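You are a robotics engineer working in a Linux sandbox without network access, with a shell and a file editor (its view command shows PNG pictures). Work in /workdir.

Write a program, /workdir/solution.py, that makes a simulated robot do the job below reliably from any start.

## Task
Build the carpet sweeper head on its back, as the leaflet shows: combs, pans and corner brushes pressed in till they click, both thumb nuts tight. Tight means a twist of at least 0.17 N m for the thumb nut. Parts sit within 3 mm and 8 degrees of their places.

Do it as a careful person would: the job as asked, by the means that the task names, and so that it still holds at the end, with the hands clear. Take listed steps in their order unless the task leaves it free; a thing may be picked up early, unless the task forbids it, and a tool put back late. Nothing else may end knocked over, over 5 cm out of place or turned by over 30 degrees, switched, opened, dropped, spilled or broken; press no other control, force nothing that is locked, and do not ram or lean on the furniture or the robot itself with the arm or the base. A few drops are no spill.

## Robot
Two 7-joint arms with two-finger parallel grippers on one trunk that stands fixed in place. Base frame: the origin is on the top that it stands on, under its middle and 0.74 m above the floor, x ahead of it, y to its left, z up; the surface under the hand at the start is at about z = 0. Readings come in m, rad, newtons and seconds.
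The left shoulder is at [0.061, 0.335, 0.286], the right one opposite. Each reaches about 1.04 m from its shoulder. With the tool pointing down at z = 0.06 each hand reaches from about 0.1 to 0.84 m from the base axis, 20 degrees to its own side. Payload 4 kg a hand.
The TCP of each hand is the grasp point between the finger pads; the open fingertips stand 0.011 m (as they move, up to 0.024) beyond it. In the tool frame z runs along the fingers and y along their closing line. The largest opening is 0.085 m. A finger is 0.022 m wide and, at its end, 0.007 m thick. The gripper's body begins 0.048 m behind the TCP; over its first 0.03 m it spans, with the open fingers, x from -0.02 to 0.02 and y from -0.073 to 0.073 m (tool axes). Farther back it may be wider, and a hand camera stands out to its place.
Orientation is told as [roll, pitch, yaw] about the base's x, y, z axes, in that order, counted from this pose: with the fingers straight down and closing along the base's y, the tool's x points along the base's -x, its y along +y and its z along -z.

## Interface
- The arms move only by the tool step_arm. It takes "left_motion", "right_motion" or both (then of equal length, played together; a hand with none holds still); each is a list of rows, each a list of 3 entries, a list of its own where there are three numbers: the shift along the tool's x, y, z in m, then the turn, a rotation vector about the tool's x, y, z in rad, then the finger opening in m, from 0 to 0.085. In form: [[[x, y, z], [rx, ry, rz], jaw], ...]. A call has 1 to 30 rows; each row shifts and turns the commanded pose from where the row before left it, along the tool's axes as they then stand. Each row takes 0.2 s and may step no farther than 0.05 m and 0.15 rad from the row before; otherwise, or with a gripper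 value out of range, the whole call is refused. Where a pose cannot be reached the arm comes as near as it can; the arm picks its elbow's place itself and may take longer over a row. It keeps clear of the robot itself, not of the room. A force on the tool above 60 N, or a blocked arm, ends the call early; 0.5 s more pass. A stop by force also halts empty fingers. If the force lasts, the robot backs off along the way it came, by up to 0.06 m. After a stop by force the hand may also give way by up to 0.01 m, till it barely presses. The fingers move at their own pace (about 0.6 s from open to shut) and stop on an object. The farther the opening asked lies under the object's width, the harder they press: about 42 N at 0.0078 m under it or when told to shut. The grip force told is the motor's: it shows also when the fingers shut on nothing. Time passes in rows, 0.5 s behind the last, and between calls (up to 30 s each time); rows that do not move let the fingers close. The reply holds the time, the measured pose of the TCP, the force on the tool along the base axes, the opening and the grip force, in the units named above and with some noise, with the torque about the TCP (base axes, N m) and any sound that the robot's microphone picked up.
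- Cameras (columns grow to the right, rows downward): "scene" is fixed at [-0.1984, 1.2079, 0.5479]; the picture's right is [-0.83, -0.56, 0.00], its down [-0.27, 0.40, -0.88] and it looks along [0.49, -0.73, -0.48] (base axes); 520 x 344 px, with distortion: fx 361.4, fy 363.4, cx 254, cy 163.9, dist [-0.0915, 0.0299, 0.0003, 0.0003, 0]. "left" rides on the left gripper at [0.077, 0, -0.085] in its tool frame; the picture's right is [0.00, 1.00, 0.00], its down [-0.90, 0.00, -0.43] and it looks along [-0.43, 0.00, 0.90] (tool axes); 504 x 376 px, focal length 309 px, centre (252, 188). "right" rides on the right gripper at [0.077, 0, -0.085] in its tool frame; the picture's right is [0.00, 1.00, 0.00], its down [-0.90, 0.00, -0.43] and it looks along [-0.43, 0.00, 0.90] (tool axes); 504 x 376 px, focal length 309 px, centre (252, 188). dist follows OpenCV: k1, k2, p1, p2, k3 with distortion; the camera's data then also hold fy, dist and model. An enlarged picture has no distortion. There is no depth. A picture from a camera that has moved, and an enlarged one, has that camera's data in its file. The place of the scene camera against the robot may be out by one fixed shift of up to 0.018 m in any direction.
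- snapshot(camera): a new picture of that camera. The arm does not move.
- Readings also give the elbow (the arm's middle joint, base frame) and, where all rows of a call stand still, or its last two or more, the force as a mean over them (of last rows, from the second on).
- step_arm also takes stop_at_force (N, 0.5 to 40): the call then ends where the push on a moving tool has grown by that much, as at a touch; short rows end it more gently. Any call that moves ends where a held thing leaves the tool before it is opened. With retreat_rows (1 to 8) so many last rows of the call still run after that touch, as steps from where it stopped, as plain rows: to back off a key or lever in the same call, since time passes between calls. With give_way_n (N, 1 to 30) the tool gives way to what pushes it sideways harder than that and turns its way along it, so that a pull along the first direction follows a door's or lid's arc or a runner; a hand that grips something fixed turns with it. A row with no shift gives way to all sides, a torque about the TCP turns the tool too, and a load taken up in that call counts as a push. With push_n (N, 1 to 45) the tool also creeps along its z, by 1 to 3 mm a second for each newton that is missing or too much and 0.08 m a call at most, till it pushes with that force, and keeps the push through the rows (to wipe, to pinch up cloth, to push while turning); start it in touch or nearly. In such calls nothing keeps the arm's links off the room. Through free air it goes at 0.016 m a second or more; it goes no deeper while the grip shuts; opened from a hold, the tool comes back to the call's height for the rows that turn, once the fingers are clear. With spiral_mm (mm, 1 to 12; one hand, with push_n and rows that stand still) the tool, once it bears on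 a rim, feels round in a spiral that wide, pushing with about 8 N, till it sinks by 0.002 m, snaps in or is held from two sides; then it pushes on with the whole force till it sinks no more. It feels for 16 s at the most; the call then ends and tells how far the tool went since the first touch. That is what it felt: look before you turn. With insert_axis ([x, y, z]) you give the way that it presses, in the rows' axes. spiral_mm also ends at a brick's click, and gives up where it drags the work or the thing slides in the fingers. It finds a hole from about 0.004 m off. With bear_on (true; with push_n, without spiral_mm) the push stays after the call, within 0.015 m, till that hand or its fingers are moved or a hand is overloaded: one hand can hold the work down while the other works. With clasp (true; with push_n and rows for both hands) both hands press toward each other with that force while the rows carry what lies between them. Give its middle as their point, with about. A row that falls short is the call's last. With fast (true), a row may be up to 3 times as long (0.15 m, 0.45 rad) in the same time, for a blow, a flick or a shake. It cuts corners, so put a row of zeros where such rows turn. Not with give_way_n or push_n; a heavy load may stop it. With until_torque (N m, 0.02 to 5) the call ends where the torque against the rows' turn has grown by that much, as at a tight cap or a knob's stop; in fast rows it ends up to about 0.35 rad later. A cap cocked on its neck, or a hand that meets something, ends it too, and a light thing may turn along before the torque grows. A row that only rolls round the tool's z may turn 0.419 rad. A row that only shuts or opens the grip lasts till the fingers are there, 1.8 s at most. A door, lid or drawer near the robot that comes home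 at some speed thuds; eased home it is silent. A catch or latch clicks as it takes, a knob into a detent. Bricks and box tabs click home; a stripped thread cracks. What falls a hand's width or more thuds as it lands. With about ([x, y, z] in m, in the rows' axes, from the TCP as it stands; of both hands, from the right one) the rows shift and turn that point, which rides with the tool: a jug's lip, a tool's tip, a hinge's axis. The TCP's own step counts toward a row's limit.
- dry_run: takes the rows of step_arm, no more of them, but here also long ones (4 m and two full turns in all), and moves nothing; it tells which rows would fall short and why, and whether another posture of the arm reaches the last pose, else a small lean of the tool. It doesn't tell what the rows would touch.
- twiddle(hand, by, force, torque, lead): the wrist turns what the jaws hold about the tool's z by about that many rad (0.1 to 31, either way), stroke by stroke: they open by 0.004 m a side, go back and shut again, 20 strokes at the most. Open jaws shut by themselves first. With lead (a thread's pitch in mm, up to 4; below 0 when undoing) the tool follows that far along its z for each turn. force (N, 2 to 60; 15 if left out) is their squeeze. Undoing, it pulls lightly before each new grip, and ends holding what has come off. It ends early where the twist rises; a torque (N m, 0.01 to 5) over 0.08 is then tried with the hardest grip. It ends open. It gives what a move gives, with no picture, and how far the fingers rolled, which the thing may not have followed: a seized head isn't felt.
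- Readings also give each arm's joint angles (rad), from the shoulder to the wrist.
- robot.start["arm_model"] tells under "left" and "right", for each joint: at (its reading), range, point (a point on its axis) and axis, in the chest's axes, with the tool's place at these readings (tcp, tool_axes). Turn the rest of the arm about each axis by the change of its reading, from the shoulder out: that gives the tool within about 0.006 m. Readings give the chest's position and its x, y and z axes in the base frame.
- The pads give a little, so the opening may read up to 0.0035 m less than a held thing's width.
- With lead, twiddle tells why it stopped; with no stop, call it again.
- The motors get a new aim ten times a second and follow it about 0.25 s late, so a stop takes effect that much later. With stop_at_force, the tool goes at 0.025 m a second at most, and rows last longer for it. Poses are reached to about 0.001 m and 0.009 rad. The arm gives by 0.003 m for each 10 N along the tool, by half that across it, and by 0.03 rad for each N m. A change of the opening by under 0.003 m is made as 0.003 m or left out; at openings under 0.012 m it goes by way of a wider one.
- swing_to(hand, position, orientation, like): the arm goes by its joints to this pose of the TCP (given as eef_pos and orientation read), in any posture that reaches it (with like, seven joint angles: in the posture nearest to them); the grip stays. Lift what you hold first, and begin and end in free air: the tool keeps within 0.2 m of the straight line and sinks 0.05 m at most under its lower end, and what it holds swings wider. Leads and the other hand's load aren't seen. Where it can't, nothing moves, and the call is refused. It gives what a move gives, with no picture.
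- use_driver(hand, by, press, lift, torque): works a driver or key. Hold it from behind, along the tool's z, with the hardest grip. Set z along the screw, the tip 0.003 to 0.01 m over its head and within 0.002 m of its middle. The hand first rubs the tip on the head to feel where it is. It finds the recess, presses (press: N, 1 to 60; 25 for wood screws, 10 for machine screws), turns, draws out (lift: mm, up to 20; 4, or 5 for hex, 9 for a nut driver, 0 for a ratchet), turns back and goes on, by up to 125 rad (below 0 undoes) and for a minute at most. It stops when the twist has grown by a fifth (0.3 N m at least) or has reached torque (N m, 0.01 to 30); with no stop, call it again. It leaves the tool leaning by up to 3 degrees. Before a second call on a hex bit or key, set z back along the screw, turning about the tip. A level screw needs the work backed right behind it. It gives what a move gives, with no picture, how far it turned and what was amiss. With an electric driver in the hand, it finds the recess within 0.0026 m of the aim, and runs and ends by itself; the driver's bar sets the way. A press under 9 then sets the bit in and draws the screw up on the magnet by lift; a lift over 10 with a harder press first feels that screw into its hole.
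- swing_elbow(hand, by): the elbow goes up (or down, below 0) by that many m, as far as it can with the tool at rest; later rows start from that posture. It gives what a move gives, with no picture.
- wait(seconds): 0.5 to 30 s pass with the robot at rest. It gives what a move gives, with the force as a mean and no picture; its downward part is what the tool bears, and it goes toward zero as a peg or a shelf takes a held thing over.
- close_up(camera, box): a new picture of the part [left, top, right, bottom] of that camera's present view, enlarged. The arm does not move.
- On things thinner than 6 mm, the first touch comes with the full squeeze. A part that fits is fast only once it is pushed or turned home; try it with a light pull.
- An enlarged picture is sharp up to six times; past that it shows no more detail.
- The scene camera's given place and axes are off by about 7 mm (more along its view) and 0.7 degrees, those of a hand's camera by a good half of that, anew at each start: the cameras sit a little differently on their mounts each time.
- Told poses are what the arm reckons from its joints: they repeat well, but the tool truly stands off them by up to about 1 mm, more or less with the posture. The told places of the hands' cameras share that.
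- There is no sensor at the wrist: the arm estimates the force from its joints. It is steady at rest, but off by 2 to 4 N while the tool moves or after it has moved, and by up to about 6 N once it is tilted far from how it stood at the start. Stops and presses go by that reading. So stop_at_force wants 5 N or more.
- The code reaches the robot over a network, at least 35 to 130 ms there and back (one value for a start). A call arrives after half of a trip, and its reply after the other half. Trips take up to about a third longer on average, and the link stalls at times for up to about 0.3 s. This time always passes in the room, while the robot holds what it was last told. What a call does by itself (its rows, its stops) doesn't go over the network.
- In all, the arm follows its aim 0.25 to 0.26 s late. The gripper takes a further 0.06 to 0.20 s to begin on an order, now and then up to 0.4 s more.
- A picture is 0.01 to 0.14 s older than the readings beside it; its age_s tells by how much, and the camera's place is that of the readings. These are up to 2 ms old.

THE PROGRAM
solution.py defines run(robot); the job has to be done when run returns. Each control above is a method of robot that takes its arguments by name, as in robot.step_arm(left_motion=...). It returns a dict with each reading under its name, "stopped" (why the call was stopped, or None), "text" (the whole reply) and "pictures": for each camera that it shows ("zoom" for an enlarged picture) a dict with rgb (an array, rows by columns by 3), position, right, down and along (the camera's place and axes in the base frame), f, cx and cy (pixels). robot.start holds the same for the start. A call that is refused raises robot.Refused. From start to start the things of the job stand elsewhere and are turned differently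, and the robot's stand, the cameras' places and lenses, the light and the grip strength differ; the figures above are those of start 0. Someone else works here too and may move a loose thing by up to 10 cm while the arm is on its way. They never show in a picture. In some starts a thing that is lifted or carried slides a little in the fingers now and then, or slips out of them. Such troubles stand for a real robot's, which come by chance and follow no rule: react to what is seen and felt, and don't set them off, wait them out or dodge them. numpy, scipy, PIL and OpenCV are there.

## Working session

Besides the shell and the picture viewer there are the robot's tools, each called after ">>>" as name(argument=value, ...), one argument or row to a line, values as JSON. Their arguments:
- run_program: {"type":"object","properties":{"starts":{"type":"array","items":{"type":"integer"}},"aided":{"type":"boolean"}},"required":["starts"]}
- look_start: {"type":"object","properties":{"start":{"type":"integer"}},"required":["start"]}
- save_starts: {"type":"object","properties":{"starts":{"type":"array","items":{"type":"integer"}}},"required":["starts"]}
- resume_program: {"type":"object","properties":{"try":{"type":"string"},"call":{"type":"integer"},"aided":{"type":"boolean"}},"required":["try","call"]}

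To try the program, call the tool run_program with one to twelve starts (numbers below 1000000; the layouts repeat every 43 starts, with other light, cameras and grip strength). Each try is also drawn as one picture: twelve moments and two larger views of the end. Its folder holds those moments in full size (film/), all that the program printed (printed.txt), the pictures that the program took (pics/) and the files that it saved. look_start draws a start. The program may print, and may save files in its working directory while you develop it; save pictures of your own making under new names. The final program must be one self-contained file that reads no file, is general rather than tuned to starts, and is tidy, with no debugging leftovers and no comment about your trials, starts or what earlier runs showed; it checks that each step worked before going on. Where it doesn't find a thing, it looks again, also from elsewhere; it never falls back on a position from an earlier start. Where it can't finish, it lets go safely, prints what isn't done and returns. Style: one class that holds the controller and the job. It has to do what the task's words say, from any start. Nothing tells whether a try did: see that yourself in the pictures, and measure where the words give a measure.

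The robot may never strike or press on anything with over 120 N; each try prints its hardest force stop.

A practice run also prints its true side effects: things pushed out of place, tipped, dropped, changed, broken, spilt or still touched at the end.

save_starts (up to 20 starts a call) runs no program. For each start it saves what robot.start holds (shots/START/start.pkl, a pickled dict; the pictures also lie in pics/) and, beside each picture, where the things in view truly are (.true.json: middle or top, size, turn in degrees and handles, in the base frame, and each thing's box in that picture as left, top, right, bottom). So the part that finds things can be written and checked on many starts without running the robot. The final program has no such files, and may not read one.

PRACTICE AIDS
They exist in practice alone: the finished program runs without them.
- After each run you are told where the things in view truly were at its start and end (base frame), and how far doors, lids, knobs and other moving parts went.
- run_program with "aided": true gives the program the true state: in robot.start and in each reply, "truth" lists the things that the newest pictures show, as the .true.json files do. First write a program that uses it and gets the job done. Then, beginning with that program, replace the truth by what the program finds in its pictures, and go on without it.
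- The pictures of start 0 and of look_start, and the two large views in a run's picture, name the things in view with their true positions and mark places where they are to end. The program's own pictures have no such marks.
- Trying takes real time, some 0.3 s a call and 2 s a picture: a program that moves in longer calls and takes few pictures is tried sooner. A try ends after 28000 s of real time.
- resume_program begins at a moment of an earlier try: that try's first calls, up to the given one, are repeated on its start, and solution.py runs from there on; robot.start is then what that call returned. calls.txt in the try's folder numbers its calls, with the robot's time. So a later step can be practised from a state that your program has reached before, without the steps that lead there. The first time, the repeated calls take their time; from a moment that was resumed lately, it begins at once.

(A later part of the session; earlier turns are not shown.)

```bash
cd /workdir; cat src/5_planning.py
```

```text
# ---------------------------------------------------------------- reach

SHOULDER = {hand: np.array([0.06, 0.33 * SIDE[hand], 0.286]) for hand in HANDS}
UPPER_ARM, FOREARM, WRIST = 0.4208, 0.3143, 0.3095
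NEAREST, FARTHEST = 0.249, 0.727
CARRY_HEIGHT = 0.082
BEARINGS = (1.25, 0.42, -0.42, -1.25)
DETOURS = sorted(product((0, 0.04, 0.1, 0.2, 0.3), (0, 0.05, 0.1, 0.17, 0.25, -0.06),
                         (0, 0.07, -0.07), (0, 0.07, -0.07)),
                 key=lambda detour: np.abs(detour) @ (2, 1, 1, 1))


def excess(value, easy, limit):
    """A cost that is 0 up to the easy value, climbs steeply near the limit and is infinite beyond it."""
    share = np.maximum((value - easy) / (limit - easy), 0)
    return np.where(share > 1, np.inf, share ** 2 + 2 * share ** 16)


def strain(hand, tools):
    """How awkward each of these tool poses is for the arm with its elbow up; infinite out of reach."""
    x, y, z, position = np.moveaxis(tools[..., :3, :], -1, 0)
    wrist = position - WRIST * z - SHOULDER[hand]
    span, out = norm(wrist, axis=-1), norm(wrist[..., :2], axis=-1)
    pitch = np.arctan2(out, wrist[..., 2]) + np.arccos(
        np.clip((span ** 2 + FOREARM ** 2 - UPPER_ARM ** 2) / (2 * span * FOREARM), -1, 1))
    forearm = np.concatenate([wrist[..., :2] * (np.sin(pitch) / out)[..., None], np.cos(pitch)[..., None]], -1)
    bend = np.arccos(np.clip((forearm * z).sum(-1), -1, 1))
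    twist = np.arctan2((forearm * y).sum(-1), (forearm * x).sum(-1))
    neighbour = norm((wrist + SHOULDER[hand] - SHOULDER[OTHER[hand]])[..., :2], axis=-1)
    return (excess(span, 0.68, FARTHEST) + excess(span, 0.29, NEAREST) + excess(neighbour, 0.24, 0.175)
            + excess(bend, 1.7, 1.98) + excess(bend, 0.5, 0.25)
            + 2 * excess(np.abs(twist), 1.4, 2.85) + excess(np.abs(np.arctan2(wrist[..., 1], wrist[..., 0])), 1.9, 2.5)
            + 2 * excess(np.arccos(np.clip(-z[..., 2], -1, 1)), 0, 1.3))


def to_polar(hand, tool):
    """The wrist's radius, bearing and height about the shoulder, and the tool's lean and twist against that bearing."""
    wrist = apply(tool, (0, 0, -WRIST)) - SHOULDER[hand]
    bearing = np.arctan2(wrist[1], wrist[0])
    turned = spin(z=-bearing) @ tool @ DOWN
    quaternion = Rotation.from_matrix(turned[:3, :3]).as_quat()
    twist = wrap(2 * np.arctan2(quaternion[2], quaternion[3]))
    return np.array([norm(wrist[:2]), bearing, wrist[2], *turn_of(turned @ spin(z=-twist))[:2], twist])


def from_polar(hand, polar):
    radius, bearing, height, lean_x, lean_y, twist = polar
    return (pose(SHOULDER[hand], (0, 0, bearing)) @ pose((radius, 0, height), (lean_x, lean_y, 0)) @ spin(z=twist)
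            @ DOWN @ shift(z=WRIST))


def in_span(polar, margin):
    """The polar pose with its radius brought within the arm's span."""
    least, most = (np.sqrt(max(span ** 2 - polar[2] ** 2, 0.04)) for span in (NEAREST + margin, FARTHEST - margin))
    return np.r_[np.clip(polar[0], least, most), polar[1:]]


def reachable(hand, tool, margin=0.004):
    return from_polar(hand, in_span(to_polar(hand, tool), margin))


def route(hand, start, goal, rise, inward, *asides):
    """Tool poses from start to goal: up, inwards and more upright, round the shoulder, then out and down again."""
    a, b = to_polar(hand, start), to_polar(hand, goal)
    top = max(a[2], b[2]) + rise
    corners = [in_span(np.r_[end[0] - inward, end[1] + aside / end[0], top,
                             end[3:5] * max(0, 1 - (top - end[2]) / 0.25), end[5]],
                       0.012) for end, aside in zip((a, b), asides)]
    for here, there in zip([a] + corners, corners + [b]):
        change = there - here
        count = max(norm(change[:3] * (1, max(here[0], there[0]), 1)) / 0.042, norm(change[3:]) / 0.12)
        for t in np.linspace(0, 1, int(count + 0.9) + 1)[1:]:
            yield from_polar(hand, here + t * change)


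def in_sight(tool, points):
    """The share of the points that lie in the hand camera's field of view."""
    local = apply(inv(tool @ NOMINAL_MOUNT), points)
    return np.mean((np.abs(local[:, :2]) < local[:, 2:] * (0.78, 0.58)).all(1))


def lookout(hand, bearing, radius=0.43):
    """A high tool pose from which the camera looks straight down on the table, at that bearing counted outwards."""
    camera = pose((*SHOULDER[hand][:2], 0.53), (0, 0, SIDE[hand] * bearing)) @ shift(x=radius) @ DOWN @ spin(z=PI / 2)
    return reachable(hand, camera @ inv(NOMINAL_MOUNT), 0.02)


def vantages(hand, point, distance, things, earlier):
    """Tool poses in reach, each with its cost, from which the camera has a steep and free view of a point."""
    random, count = np.random.default_rng(len(earlier)), 1500
    cameras = np.tile(np.eye(4), (count, 1, 1))
    cameras[:, :3, :3] = (Rotation.from_rotvec(random.normal(size=(count, 3)) * (0.3, 0.3, 0))
                          * Rotation.from_rotvec(np.outer(random.uniform(-PI, PI, count), (0, 0, 1)))).as_matrix()
    ways, stretch = cameras[:, :3, 2].copy(), random.uniform(1, 1.4, count)
    cameras[:, :3, 3] = point + distance * stretch[:, None] * ways
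    tools = cameras @ DOWN @ inv(NOMINAL_MOUNT)
    costs = 0.5 * strain(hand, tools) + excess(np.arccos(ways[:, 2]), 0.1, 0.75) + stretch
    for view in earlier:
        before = view.camera[:3, 3] - point
        costs += 6 * np.maximum(0.65 - norm(ways - before / norm(before), axis=1), 0)
    for thing in things:
        eyes, spot = (apply(inv(thing.frame), at) for at in (cameras[:, :3, 3], point))
        if thing.kind not in SHAPES:
            costs += 5 * crosses(BULKS[thing.kind], eyes, spot, 0.015)
        elif thing.kind in BASES:
            costs += 2 * crosses(BULKS[thing.kind], eyes, np.r_[spot[:2], 0.008])
    return [(costs[k], tools[k]) for k in np.argsort(costs)[:60] if costs[k] < np.inf]


# ---------------------------------------------------------------- clearance

LEEWAY = 0.001
MARGINS = {"leaflet": 0.004, "wall": 0.004, "fence": 0.004, "robot": 0.006, "housing": 0.0, "rack": 0.0, "cradle": 0.0}


def clearance(points, things, table=True):
    """The distance from each point to the nearest thing, less that thing's margin, up to 0.05 m."""
    nearest = np.full(len(points), 0.05)
    for thing in things:
        shape, local = BULKS[thing.kind], apply(inv(thing.frame), points)
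        close = ((local > shape.low - 0.05) & (local < shape.high + 0.05)).all(1)
        if close.any():
            away = distance(shape, local[close]) - MARGINS.get(thing.kind, 0.0005)
            nearest[close] = np.minimum(nearest[close], away)
    return np.minimum(nearest, points[:, 2]) if table else nearest


def crowding(tool, width, slack, things, leeway=0.0):
    """How cramped the hand is as it comes in along its fingers and grips; infinite where it would touch."""
    cost = 0.0
    for opening, back in ((width, 0), (width + 2 * slack, 0), (width + 2 * slack, 0.03)):
        hand, at = gripper(round(opening / MM)), tool @ shift(z=-back)
        for points, easy, limit in ((hand.fingers, 0.002, 0.0005), (hand.links, 0.02, 0.003),
                                    (hand.body, 0.045, 0.002)):
            cost += excess(clearance(apply(at, points), things).min() + leeway, easy, limit) / 3
            if cost == np.inf:
                return cost
    return cost


# ---------------------------------------------------------------- grasps

ACROSS, LENGTHWISE = np.eye(4), spin(z=PI / 2)


def grips(kind, points, turns, width, depths, leans, slack, cost=0.0):
    """Ways to hold a part: at a point, leaning about the closing line, the fingertips' low corner a depth below it.

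    From a cost of 2 on, a grip can't seat its part; from 4 on, it can't stand it upright on the table either.
    """
    found, hand = [], gripper(round(width) + 3)
    leans = dict.fromkeys(s * lean for lean in leans for s in BOTH)
    for point, turn, depth, lean in product(points, turns, depths, leans):
        corner = -np.sign(lean) * 0.011
        tool = (pose(np.multiply(point, MM)) @ turn @ DOWN @ shift(corner * max(0, 1 - abs(lean) / 0.8), 0, depth * MM)
                @ spin(y=lean) @ shift(-corner, 0, -fingertip(width * MM)))
        if distance(BULKS[kind], apply(tool, np.r_[hand.fingers, hand.links])).min() > 0.0005:
            found.append(Record(tool=tool, width=width * MM, slack=slack * MM,
                                cost=cost + 0.01 * norm(point[:2]) + 0.5 * (1 - depth / depths[0]) + 5 * (lean < -0.7)))
    return found


def tipped(*angles):
    return [spin(y=s * angle) for angle in angles for s in BOTH]


SIDEWAYS = [spin(x=s * PI / 2) @ spin(z=turn) for s in BOTH for turn in (0, PI)]
LEANS = (0, 0.15, 0.3, 0.45, 0.6, 0.8)
GRIPS = {
    "comb": grips("comb", [(x, 0, 28) for x in (0, -25, 25)], [ACROSS], 3, [14], LEANS, 4)
    + grips("comb", [(x, 0, 2) for x in (83.5, 81)], SIDEWAYS, 4, [4.5, 3], LEANS, 4)
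    + grips("comb", [(x, 0, 19) for x in (-55, 55)], SIDEWAYS, 37.5, [3, 0.5], LEANS[::2], 4, cost=2)
    + grips("comb", [(x, 0, 2) for x in (-55, 55)], [spin(x=PI)], 13.9, [4], LEANS[::2], 4, cost=2),
    "pan": grips("pan", [(0, 0, 30)], [LENGTHWISE], 6, [12, 5], LEANS, 4)
    + grips("pan", [(0, 0, 20)], [ACROSS], 37, [8], LEANS, 4, cost=0.5)
    + grips("pan", [(x, 0, 16.2) for x in (-60, 60)], SIDEWAYS, 32.4, [4], LEANS[::2], 4, cost=2)
    + grips("pan", [(x, 0, 8) for x in (-60, 60)], [spin(x=PI)], 33, [6], LEANS[::2], 4, cost=2),
    "wheel": grips("wheel", [(0, 0, 16)], [LENGTHWISE], 12.5, [8, 4.5, 2], [0], 3)
    + grips("wheel", [(0, 0, 0)], tipped(0.6, 0.85), 46.4, [2], [0], 4, cost=3)
    + grips("wheel", [(0, 0, 0)], tipped(1.2, PI / 2), 46.4, [4, 1], [0], 4, cost=5),
    "roller": grips("roller", [(0, 0, 0)], [ACROSS], 17.2, [4], LEANS, 2)
    + grips("roller", [(s * 40, 0, 0) for s in BOTH], [ACROSS], 41, [6], LEANS, 3, cost=1),
    "guard": grips("guard", [(0, y, 4) for y in (0, -48, 48)], [LENGTHWISE], 29, [2.6], LEANS, 3)
    + grips("guard", [(0, y, 4) for y in (0, -65, 65)], [LENGTHWISE], 29, [0.5], LEANS[::2], 4, cost=2)
    + grips("guard", [(0, y, 4) for y in (-55, 55)], [turn @ LENGTHWISE for turn in tipped(PI / 2)],
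            7.6, [2], LEANS[::2], 4, cost=2),
    "nut": grips("nut", [(0, 0, 5.5)], [ACROSS], 24, [3.1], LEANS + (1.05,), 4)
    + grips("nut", [(0, 0, 5)], [spin(x=PI)], 24, [3.1], (0.8, 1.05), 4, cost=5)
    + grips("nut", [(0, 0, 5)], [spin(x=PI)], 24, [3.1], LEANS[:5], 3, cost=8)
    + grips("nut", [(0, 0, 5.25)], tipped(1.3, PI / 2, 1.85), 24, [3], [0], 3, cost=8)
    + grips("nut", [(s * 7.5, 0, 5.25) for s in BOTH], [ACROSS, spin(x=PI)], 24, [3], [0], 3, cost=9)
    + grips("nut", [(0, 0, 5.25)], SIDEWAYS[:2], 10.5, [2, -5], [0], 3, cost=9),
    "housing": grips("housing", [(x, s * 96.4, 42) for x in (0, -50, 50) for s in BOTH],
                     [ACROSS], 3.2, [10, 4], LEANS, 4)
    + grips("housing", [(135, s * 80, 38) for s in BOTH], [ACROSS, spin(z=PI)], 29.7, [8], LEANS, 3, cost=2),
    "brush": grips("brush", [(0, 0, 6)], [ACROSS], 27.8, [3.5], LEANS + (1.05,), 3)
    + grips("brush", [(0, 0, 5)], tipped(2.1, 2.36), 27.8, [4], [0], 3, cost=5)
    + grips("brush", [(0, 0, 5)], tipped(1.3, PI / 2, 1.85, 2.6, 2.85, PI), 27.8, [5], [0], 3, cost=8)
    + grips("brush", [(s * 7.5, 0, 6) for s in BOTH], [ACROSS, spin(x=PI)], 27.8, [3], [0], 3, cost=9)
    + grips("brush", [(0, 0, 9.5)], SIDEWAYS[:2], 19, [2, -5], [0], 3, cost=9),
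}
HALF_TURNS = np.array([np.eye(4), spin(z=PI)])
ROLLS = np.array([turn @ spin(x=roll) for turn in HALF_TURNS for roll in PI / 18 * np.arange(36)])
TURNS = np.array([spin(z=turn) for turn in PI / 12 * np.arange(24)])
SYMMETRIES = {"comb": HALF_TURNS, "pan": HALF_TURNS, "guard": HALF_TURNS, "wheel": ROLLS, "roller": ROLLS,
              "nut": TURNS, "brush": TURNS, "housing": HALF_TURNS}
FLIPS = {kind: np.array([np.eye(4)] + [shift(z=shape.high[2] + shape.low[2]) @ spin(x=PI)] * (kind in ("guard", "nut")))
         for kind, shape in SHAPES.items()}
ABOUT_X = [spin(x=turn) for turn in PI / 2 * np.arange(4)]
VARIANTS = {"comb": ABOUT_X, "pan": ABOUT_X, "guard": [np.eye(4)], "roller": [np.eye(4)],
            "nut": ABOUT_X[:2] + tipped(PI / 2), "brush": ABOUT_X + tipped(PI / 2),
            "wheel": [np.eye(4)] + [turn @ spin(y=0.3) for turn in ABOUT_X]}
SEATING = dict({kind: [grip for grip in ways if grip.cost < 2] for kind, ways in GRIPS.items()}, nut=GRIPS["nut"][:1])


def holds(hand, kind, frame, grip):
    """The equivalent poses of a part at that place, with the strain of holding it so there and above it."""
    frames = frame @ SYMMETRIES[kind]
    tools = frames @ grip.tool
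    return frames, strain(hand, tools) + strain(hand, shift(z=0.05) @ tools)


def repeats(hand, tools, shunned):
    """A cost for each tool pose near one at which something went wrong for that hand, and more if it is alike."""
    alike = [np.abs(tools - tool)[:, :3] < (0.2, 0.2, 0.2, 0.02) for failed, tool in shunned if failed == hand]
    return sum(2 * same[..., 3].all(1) + 1.5 * same.all((1, 2)) for same in alike)


def best_hold(hand, kind, frame, grip, things, shunned=(), leeway=0.0):
    """The cheapest clear way to hold a part at that place: its cost and the part's equivalent pose."""
    frames, costs = holds(hand, kind, frame, grip)
    costs += repeats(hand, frames @ grip.tool, shunned)
    best = np.inf, None
    for k in np.argsort(costs):
        if costs[k] >= best[0]:
            break
        cost = costs[k] + crowding(frames[k] @ grip.tool, grip.width, grip.slack, things, leeway)
        best = (cost, frames[k]) if cost < best[0] else best
    return best


def best_grip(kind, places, things, shunned=(), hands=HANDS, ways=None):
    """The cheapest hand and grip that suit a part at all of these places; without any, the cost is infinite."""
    options = [(grip.cost + sum(holds(hand, kind, place, grip)[1].min() for place in places), hand, grip)
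               for hand in hands for grip in ways or GRIPS[kind]]
    best = Record(cost=np.inf)
    for least, hand, grip in sorted(options, key=lambda option: option[0]):
        if least >= best.cost:
            break
        found = [best_hold(hand, kind, place, grip, things, shunned) for place in places]
        cost = grip.cost + sum(cost for cost, _ in found)
        if cost < best.cost:
            best = Record(cost=cost, hand=hand, grip=grip, frames=[frame for _, frame in found])
    return best


def screwing_arc(hand, place, grip, things):
    """The pose in which to set a nut on its stud, and how far the hand can turn it from there."""
    frames, costs = holds(hand, "nut", place, grip)
    costs += [crowding(frame @ grip.tool, grip.width, grip.slack, things, LEEWAY) for frame in frames]
    cost, first, steps = min((costs[first - np.arange(steps + 2)].max() - 0.3 * steps, first, steps)
                             for first in range(len(frames)) for steps in range(4, 10))
    return (frames[first], steps * PI / 12) if cost < np.inf and abs(grip.tool[2, 2]) > 0.995 else (None, 0)


def seating_cost(seats, housing, things):
    """How awkward the worst of these seats is to fill, with the housing at that pose."""
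    return max(best_grip(seat.kind, [housing @ seat.place], things, ways=SEATING[seat.kind]).cost for seat in seats)


def taking_cost(part, housing, things):
    """How awkward a part is to take, wherever the housing is among these things."""
    return best_grip(part.kind, [part.frame], [thing for thing in things if thing is not part]).cost


def find_room(housing, home, cost_of, things, shunned):
    """If a piece of work is awkward, a grip on the housing and the pose near home that mends it best; else None."""
    def cost_at(frame):
        move = frame @ inv(housing.frame)
        return cost_of(frame, [Record(kind=thing.kind, frame=move @ thing.frame)
                               if thing is housing or thing.base is housing else thing for thing in things + [housing]])

    present = cost_at(housing.frame)
    if present < 6:
        return None
    outline, others = SKINS["housing"][::20], [thing for thing in things if thing.base is not housing]
    room = min(0.004, clearance(apply(housing.frame, outline), others, table=False).min() - 0.001)
    options = []
    for way, angle, turn in product((0.013, 0.026, 0.04, 0.06, 0.08), PI / 6 * np.arange(12), (0, -0.3, 0.3)):
        frame, toll = shift(way * np.cos(angle), way * np.sin(angle)) @ home @ spin(z=turn), 60 * way + 6 * abs(turn)
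        if clearance(apply(frame, outline), others, table=False).min() > room:
            options.append((toll + cost_at(frame), toll, frame))
    for cost, toll, frame in sorted(options, key=lambda option: option[0]):
        if cost - toll < present - 3:
            plan = drag_plan(housing, frame, things, shunned)
            if plan:
                return plan
    return None


def drag_plan(housing, frame, things, shunned):
    """A grip by which the housing can be dragged to that pose, or None."""
    move = frame @ inv(housing.frame)
    riders = [Record(kind=thing.kind, frame=move @ thing.frame) for thing in things if thing.base is housing]
    around = riders + [thing for thing in things if thing.base is not housing]
    ways = [(hand, grip, turn) for hand in HANDS for grip in GRIPS["housing"] for turn in HALF_TURNS]
    best = None
    for hand, grip, turn in ways:
        here, there = (place @ turn @ grip.tool for place in (housing.frame, frame))
        cost = grip.cost + repeats(hand, here[None], shunned) + sum(strain(hand, tool)
                                                                    for tool in (here, there, shift(z=0.05) @ here))
        if cost < (best.cost if best else np.inf):
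            cost += crowding(here, grip.width, grip.slack, things) + crowding(there, grip.width, grip.slack, around)
            if cost < (best.cost if best else np.inf):
                best = Record(cost=cost, hand=hand, grip=grip, frames=[housing.frame @ turn], goal=frame)
    return best


def find_meeting(giver, given, kind, grip, things, shunned):
    """Tool poses in the air at which both hands hold a part, the giver by its present grip; or None."""
    taker, best = OTHER[giver], None
    frames = np.tile(np.eye(4), (12000, 1, 1))
    frames[:, :3, :3] = Rotation.random(len(frames), 0).as_matrix()
    frames[:, :3, 3] = np.random.default_rng(0).uniform((0.24, -0.08, 0.17), (0.42, 0.08, 0.24), (len(frames), 3))
    giving = frames @ given.tool
    mine, theirs = (np.vstack([hand.fingers, hand.links, hand.body])
                    for hand in (gripper(round(way.width / MM) + 10) for way in (given, grip)))
    mine = cKDTree(apply(given.tool, mine))
    for symmetry in SYMMETRIES[kind]:
        if mine.query(apply(symmetry @ grip.tool, theirs))[0].min() < (0.012 if kind == "wheel" else 0.02):
            continue
        taking = frames @ symmetry @ grip.tool
        apart = SIDE[giver] * ((giving - taking) @ (0, 0, -WRIST, 1))[:, 1]
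        costs = (strain(giver, giving) + strain(taker, taking) + excess(apart, 0.42, 0.25)
                 + repeats(taker, taking, shunned)
                 + strain(giver, giving @ shift(z=-0.1)) + strain(taker, taking @ shift(z=-0.11)))
        for k in np.argsort(costs)[:5]:
            cost = (costs[k] + crowding(giving[k], given.width, 0.04, things)
                    + crowding(taking[k], grip.width, 0.04, things))
            if cost < (best.cost if best else np.inf):
                best = Record(cost=cost, grip=grip, giver=giving[k], taker=taking[k])
    return best


def find_relay(hand, kind, grip, rest, seat, things, views):
    """A bare spot amid the kit where the hand can put its part down in that resting pose, to be taken anew; or None.

    An upright part must be able to go from there straight to its seat.
    """
    random = np.random.default_rng(len(things))
    tips = apply(rest @ grip.tool, gripper(round(grip.width / MM)).fingers)[:, 2].min()
    drop = shift(z=np.clip(0.001 - tips, 0, 0.006))
    kit = np.array([thing.frame[:2, 3] for thing in things if thing.kind in SHAPES])
    trials = np.c_[random.choice(kit, 2500) + random.uniform(-0.2, 0.2, (2500, 2)), random.uniform(-PI, PI, 2500)]
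    trials = trials[(trials[:, 0] > 0.08) & (trials[:, 0] < 0.62) & (np.abs(trials[:, 1] - seat[1, 3]) < 0.5)]
    body = apply(rest, SKINS[kind][::1 + len(SKINS[kind]) // 30])
    room = clearance(placed(trials, body).reshape(-1, 3), things, table=False).reshape(len(trials), -1).min(1)
    trials, room = trials[room > 0.012], room[room > 0.012]
    if not len(trials):
        return None
    ground = placed(trials, np.r_[body * (1, 1, 0), probes(kind, 0)[1]])
    bare = np.max([coverage([view], "bare", ground) for view in views], axis=0)
    frames = np.array([pose((x, y, 0), (0, 0, yaw)) @ rest for x, y, yaw in trials])[:, None]
    if rest[2, 2] > 0.9:
        takers = [taker for taker in HANDS if best_grip(kind, [seat], things, (), [taker], SEATING[kind]).cost < np.inf]
        ways, onward = SEATING[kind], [seat]
    else:
        takers, ways, onward = HANDS, [way for way in GRIPS[kind] if way.cost < (4 if rest[2, 2] > -0.9 else 8)], []
    handiest = min(ways, key=lambda way: 0.1 * way.cost + (rest @ SYMMETRIES[kind] @ way.tool)[:, 2, 2].min())
    costs = (excess(room, 0.06, 0.012) + excess(bare, 1, 0.9) + norm(trials[:, :2] - seat[:2, 3], axis=1)
             + holds(hand, kind, frames, grip)[1].min(1)
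             + np.min([holds(taker, kind, frames, handiest)[1].min(1) for taker in takers] + [room + np.inf], 0))
    for k in np.argsort(costs)[:min(120, np.isfinite(costs).sum())]:
        cost, frame = best_hold(hand, kind, drop @ frames[k, 0], grip, things)
        if cost < np.inf and best_grip(kind, [frames[k, 0], *onward], things, (), takers, ways).cost < np.inf:
            return frame
    return None


# ---------------------------------------------------------------- the job

def seats(kind, xs, ys, z):
    return [Record(kind=kind, place=shift(x * MM, y * MM, z * MM)) for x in xs for y in ys]


LEAFLET = (seats("comb", [0], [-47, 47], 4), seats("pan", [0], [-75.7, 75.7], 4),
           seats("wheel", [-100.2, 100.2], [-52, 52], 40), seats("roller", [0], [-22.5, 22.5], 40),
           seats("guard", [-100.2, 100.2], [0], 44), seats("nut", [-100.2, 100.2], [0], 52),
           seats("brush", [-135, 135], [-80, 80], 44))
STOCK = {"cradle": 1, "pan": 2, "comb": 2, "rack": 1, "guard": 2, "nut": 2, "brush": 4}
BASES = ("housing", "rack", "cradle")
LAID_IN = ("wheel", "roller", "guard")
ENTRIES = {"comb": (0.044, 0.009), "pan": (0.044, 0.009), "wheel": (0.030, 0.010), "roller": (0.026, 0.010),
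           "guard": (0.022,), "nut": (0.013,), "brush": (0.014,)}
TIPPED_RESTS = {"brush": [resting("brush", PI / 2), resting("brush", PI)],
                "nut": [resting("nut", PI / 2), resting("nut", PI)],
                "wheel": [shift(z=0.0132) @ spin(y=PI / 2)]}
PROBES = np.array([(0, 0), (0, 0), (1.5, 0), (-1.5, 0), (0, 1.4), (0, -1.4)]) * MM
PUSHES = (10, 16, 22, 28, 34, 40, 44, 47)
TIGHT, WHOLE_THREAD, WRIST_STOP = 0.33, 50, 2.75
OPEN, NARROWEST = 0.085, 0.013
GIVE = np.array([0.00015, 0.00015, 0.0004])
ON_BASE = (0.0015, 0.001, 0.001, 0.002, 0.01, 0.01)
LEANING = (0.002, 0.002, 0.0003, 0.03, 0.03, 0.03)
STAYED = (0.0007, 0.0007, 0.0003, 0.002, 0.002, 0.005)
GRIPPED = (0.0008, 0.0003, 0.0002, 0.003, 0.004, 0.004)
SLID = (0.0002, 0.0002, 0.003, 0.002, 0.02, 0.002)
ASKEW = (0.004, 0.0003, 0.005, 0.004, 0.15, 0.004)
TUMBLED = (0.002, 0.001, 0.002, 0.03, 0.06, 0.03)
PASSED = (0.003, 0.002, 0.003, 0.01, 0.04, 0.01)
```

```bash
cd /workdir; cat src/2_models.py; python3 dev/trs.py 035 8 36 37 | cut -c1-200 | head -120
```

```text
# ---------------------------------------------------------------- the kit

def housing_shape():
    blocks = [box(-118, 118, -98, 98, 0, 4)] + [post(s * 135, t * 80, 14.85, 0, 44) for s in BOTH for t in BOTH]
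    for s in BOTH:
        blocks += [box(-118, 118, s * 94.85, s * 98, 0, 43.9), box(s * 114.8, s * 118, -98, 98, 0, 43.9),
                   box(-88, 88, s * 37.5, s * 39.5, 1, 8.8), box(-88, 88, s * 54.5, s * 56.5, 1, 8.8),
                   box(s * 86, s * 90.5, -96, 96, 1, 37), box(s * 109.85, s * 116, -96, 96, 1, 37),
                   post(s * 100.2, 0, 7, 1, 44), post(s * 100.2, 0, 3, 1, 59.5),
                   box(-114, 114, s * 97, s * 100.7, 17, 26.2),
                   box(s * 86, s * 90.5, -18.6, 18.6, 1, 44), box(s * 109.85, s * 116, -48.1, 48.1, 1, 44)]
        for t in BOTH:
            blocks += [box(s * 86, s * 90.5, t * 26.4, t * 48.1, 1, 44), box(s * 86, s * 90.5, t * 55.9, t * 96, 1, 44),
                       box(s * 109.85, s * 116, t * 55.9, t * 96, 1, 44), box(s * 116, s * 130, t * 69, t * 91, 0, 40),
                       post(s * 135, t * 80, 2.3, 1, 53.3)]
    return modelled(blocks, 3, tinted=1)


def rack_shape():
    blocks = [box(-95, 95, -25, 25, 0, 4.5)]
    for x in RACK_SLOTS:
        for s in BOTH:
            blocks += [box(x + s * 10.1, x + s * 15.2, y0, y1, 1, top)
                       for y0, y1, top in ((-12, 12, 27), (-12, -4, 34), (4, 12, 34))]
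    return modelled(blocks, 3, tinted=1)


def cradle_shape():
    blocks = [box(-92, 92, -54.6, 54.6, 0, 4.5)]
    for s in BOTH:
        blocks += [box(s * 86, s * 92, y0, y1, 1, top)
                   for y0, y1, top in ((-54.6, 54.6, 25), (-54.6, -40, 32), (-32, 32, 32), (40, 54.6, 32))]
    return modelled(blocks, 3)


RACK_SLOTS = (-78, -26, 26, 78)
SHAPES = {
    "housing": housing_shape(),
    "rack": rack_shape(),
    "cradle": cradle_shape(),
    "comb": modelled([box(-84.9, 84.9, -6.95, 6.95, 0.2, 3.8), box(-70, 70, -1.5, 1.5, 1, 37.7)], 2),
    "pan": modelled([box(-83.1, 83.1, -15.05, 15.05, 0, 1), box(-3, 3, -14.95, 14.95, 1, 39.95)]
                    + [box(-83.5, 83.5, s * 15.95, s * 18.5, 31.8, 32.4) for s in BOTH]
                    + [box(s * 83.55, s * 85.5, -16, 16, 31.8, 32.4) for s in BOTH], 2.5,
                    edgeless=[block for s in BOTH for x, y, z in ((83.1, 15.05, 0.5), (84.3, 16.8, 16)) for block in (
                        box(-x, x, s * (y - 2), s * y, z, z + 16), box(s * (x - 2), s * x, -y, y, z, z + 16))]),
    "wheel": modelled([axle(23.2, -4.5, 4.5), axle(21.7, -6, 6), axle(16.5, -6.25, 6.25), axle(4.5, -9, 9),
                       axle(3, -13.2, 13.2)], 1.5, tinted=2),
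    "roller": modelled([axle(20.5, -64.5, -16.4), axle(20.5, 16.4, 64.5), axle(8.6, -78.2, 78.2),
                        axle(4.9, -85.1, 85.1), axle(3, -89.2, 89.2)], 2, tinted=2),
    "guard": modelled([box(-14.45, 14.45, -27.4, 27.4, 0.2, 7.8)]
                      + [box(s * 9.75, s * 14.45, -82.85, 82.85, 0.2, 7.8) for s in BOTH]
                      + [box(-14.45, 14.45, s * 76.7, s * 82.85, 0.2, 7.8) for s in BOTH], 2,
                      holes=((3.55, 7.9), (3.55, 0.1))),
    "nut": modelled([post(0, 0, 12.4, 0, 10.5)], 1, holes=((3.2, 10.5), (3.2, 0))),
    "brush": modelled([post(0, 0, 13.9, 0.3, 9.8)], 1, edgeless=[post(0, 0, 12.5, 1, 19)]),
}
BULKS = dict(SHAPES, brush=modelled([post(0, 0, 13.9, 0, 19)], 1),
             leaflet=solid([box(-93 + 8.7 * k, 97, -210, 210, 0, 13.3 * (k + 1)) for k in range(20)]),
             wall=solid([box(115, 400, -1500, 1500, 0, 1000)]),
             fence=solid([box(-1000, 1000, 0, 1000, 0, 330)]),
             robot=solid([post(0, 0, 50, 0, 55), post(0, 0, 25, 0, 120), box(-100, 78, -28, 28, 105, 135),
                          post(-60, 0, 42, 105, 145), box(-60, 15, -18, 18, 120, 300),
                          box(-260, -30, -18, 18, 250, 900), post(60, 330, 47, 0, 340), post(60, -330, 47, 0, 340)]))
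SKINS = {kind: skin(BULKS[kind], 0.005) for kind in SHAPES}


def fingertip(opening):
    """How far the fingertips stand beyond the TCP; they move on an arc."""
    return np.sqrt(0.0575 ** 2 - (opening / 2 - 0.0057) ** 2) - 0.0332


@lru_cache(maxsize=None)
def gripper(opening_mm):
    """The hand at that opening: what hides things from its camera, and its surface in three degrees of detail."""
    y, tip = opening_mm / 2, fingertip(opening_mm * MM) / MM
    fingers, links = [], []
    for s in BOTH:
        fingers += [box(-11, 11, s * y, s * (y + 7.5), tip - 37.5, tip),
                    box(-7, 7, s * (y + 7), s * (y + 12), tip - 37.5, tip - 6)]
        links += [box(-14, 14, s * y, s * (y + 18), tip - 52, tip - 36),
                  box(-20, 20, s * y, s * (y + 32), tip - 62, tip - 43),
                  box(-20, 20, 0, s * (y / 2 + 52), -100, tip - 60)]
    body = [post(0, 0, 47, -330, -85), box(35, 104, -16, 16, -118, -76), box(-62, -35, -18, 18, -110, -66),
            box(30, 88, -46, 46, -165, -125)]
    return Record(shape=solid(fingers + links), fingers=skin(solid(fingers), 0.005),
                  links=skin(solid(links), 0.014), body=skin(solid(body), 0.03))


OPEN_PADS = modelled([block for s in BOTH for block in (
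    box(-10.95, 11, s * 42.85, s * 49.55, -26.8, 7.8), box(0, 11.2, s * 44.27, s * 49.55, -25.8, 6.8),
    box(-8.5, 8.5, s * 42.85, s * 49.55, 0, 10.8))], 1.2)


== 035_start36
 ok ok
nut way12/14 v23: F[v24-27 table 1.00 e0 z5] ok
nut way19/21 v36: F[v37-40 table 1.00 e1 z5] | v42 c299 fingers did not shut on nut | v43 c304 nut is not in its place F[v44-47 table 1.00 ?] ok | v55 c466 fingers did not shut on nut F[v56-59 prop 1.
brush way2/10 v85: F[v86-89 table -1.00 ?]
brush way4/8 v92: F[v93-96 table 1.00 e1 z10] ok
brush way8/17 v104: F[v105-108 table 0.00 ?]
brush way5/21 v111: F[v112-115 table -1.00 ?] | v121 c1160 brush slipped out of right hand F[v122-125 table -1.00 ?] ok | v139 c1269 brush is not seen between fingers miss miss8.3 miss8.2 miss10.3 mis
== 035_start37
 ok ok
nut lift v23: F[v24-27 table 1.00 e0 z5] ok
nut way0/13 v36: F[v37-40 table 1.00 e1 z5] ok
brush way8/23 v52: F[v53-56 table -1.00 e1 z10]
brush way1/11 v59: F[v60-63 table 1.00 e1 z10] ok
brush way22/12 v71: F[v72-75 table 0.00 ?]
brush way19/21 v78: F[v79-82 table -1.00 ?] ok ok miss miss8.3 miss miss8.3 miss8.7 miss8.4 | v125 c913 brush does not go into its seat miss7.9 miss miss7.7 miss9.6 miss9.9 miss+ miss7.8 miss7.9 miss9
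== 035_start8
 ok ok | v22 c98 fingers did not shut on housing++++++ | v34 c181 GIVEUP nut
nut way9/6 v37: F[v38-41 table 0.00 e0 z12] ok | v55 c472 nut spins freely, as it does when upside down ok
brush way9/13 v73: F[v74-77 table 0.00 ?]
brush way3/15 v80: F[v81-84 table 0.00 ?] | v86 c766 brush is not in its place F[v87-90 table 1.00 e1 z10]
brush way5/12 v93: F[v94-97 table 0.00 e1 z14]
brush way5/13 v100: F[v101-104 table -1.00 ?] ok miss8.2 miss8.6 miss8.6 miss10.5 miss10.7 miss10.7 | v130 c1009 brush does not go into its seat miss7.4 miss7.6 miss7.5 miss7.7 miss7.5 miss7.7+ miss8.
```

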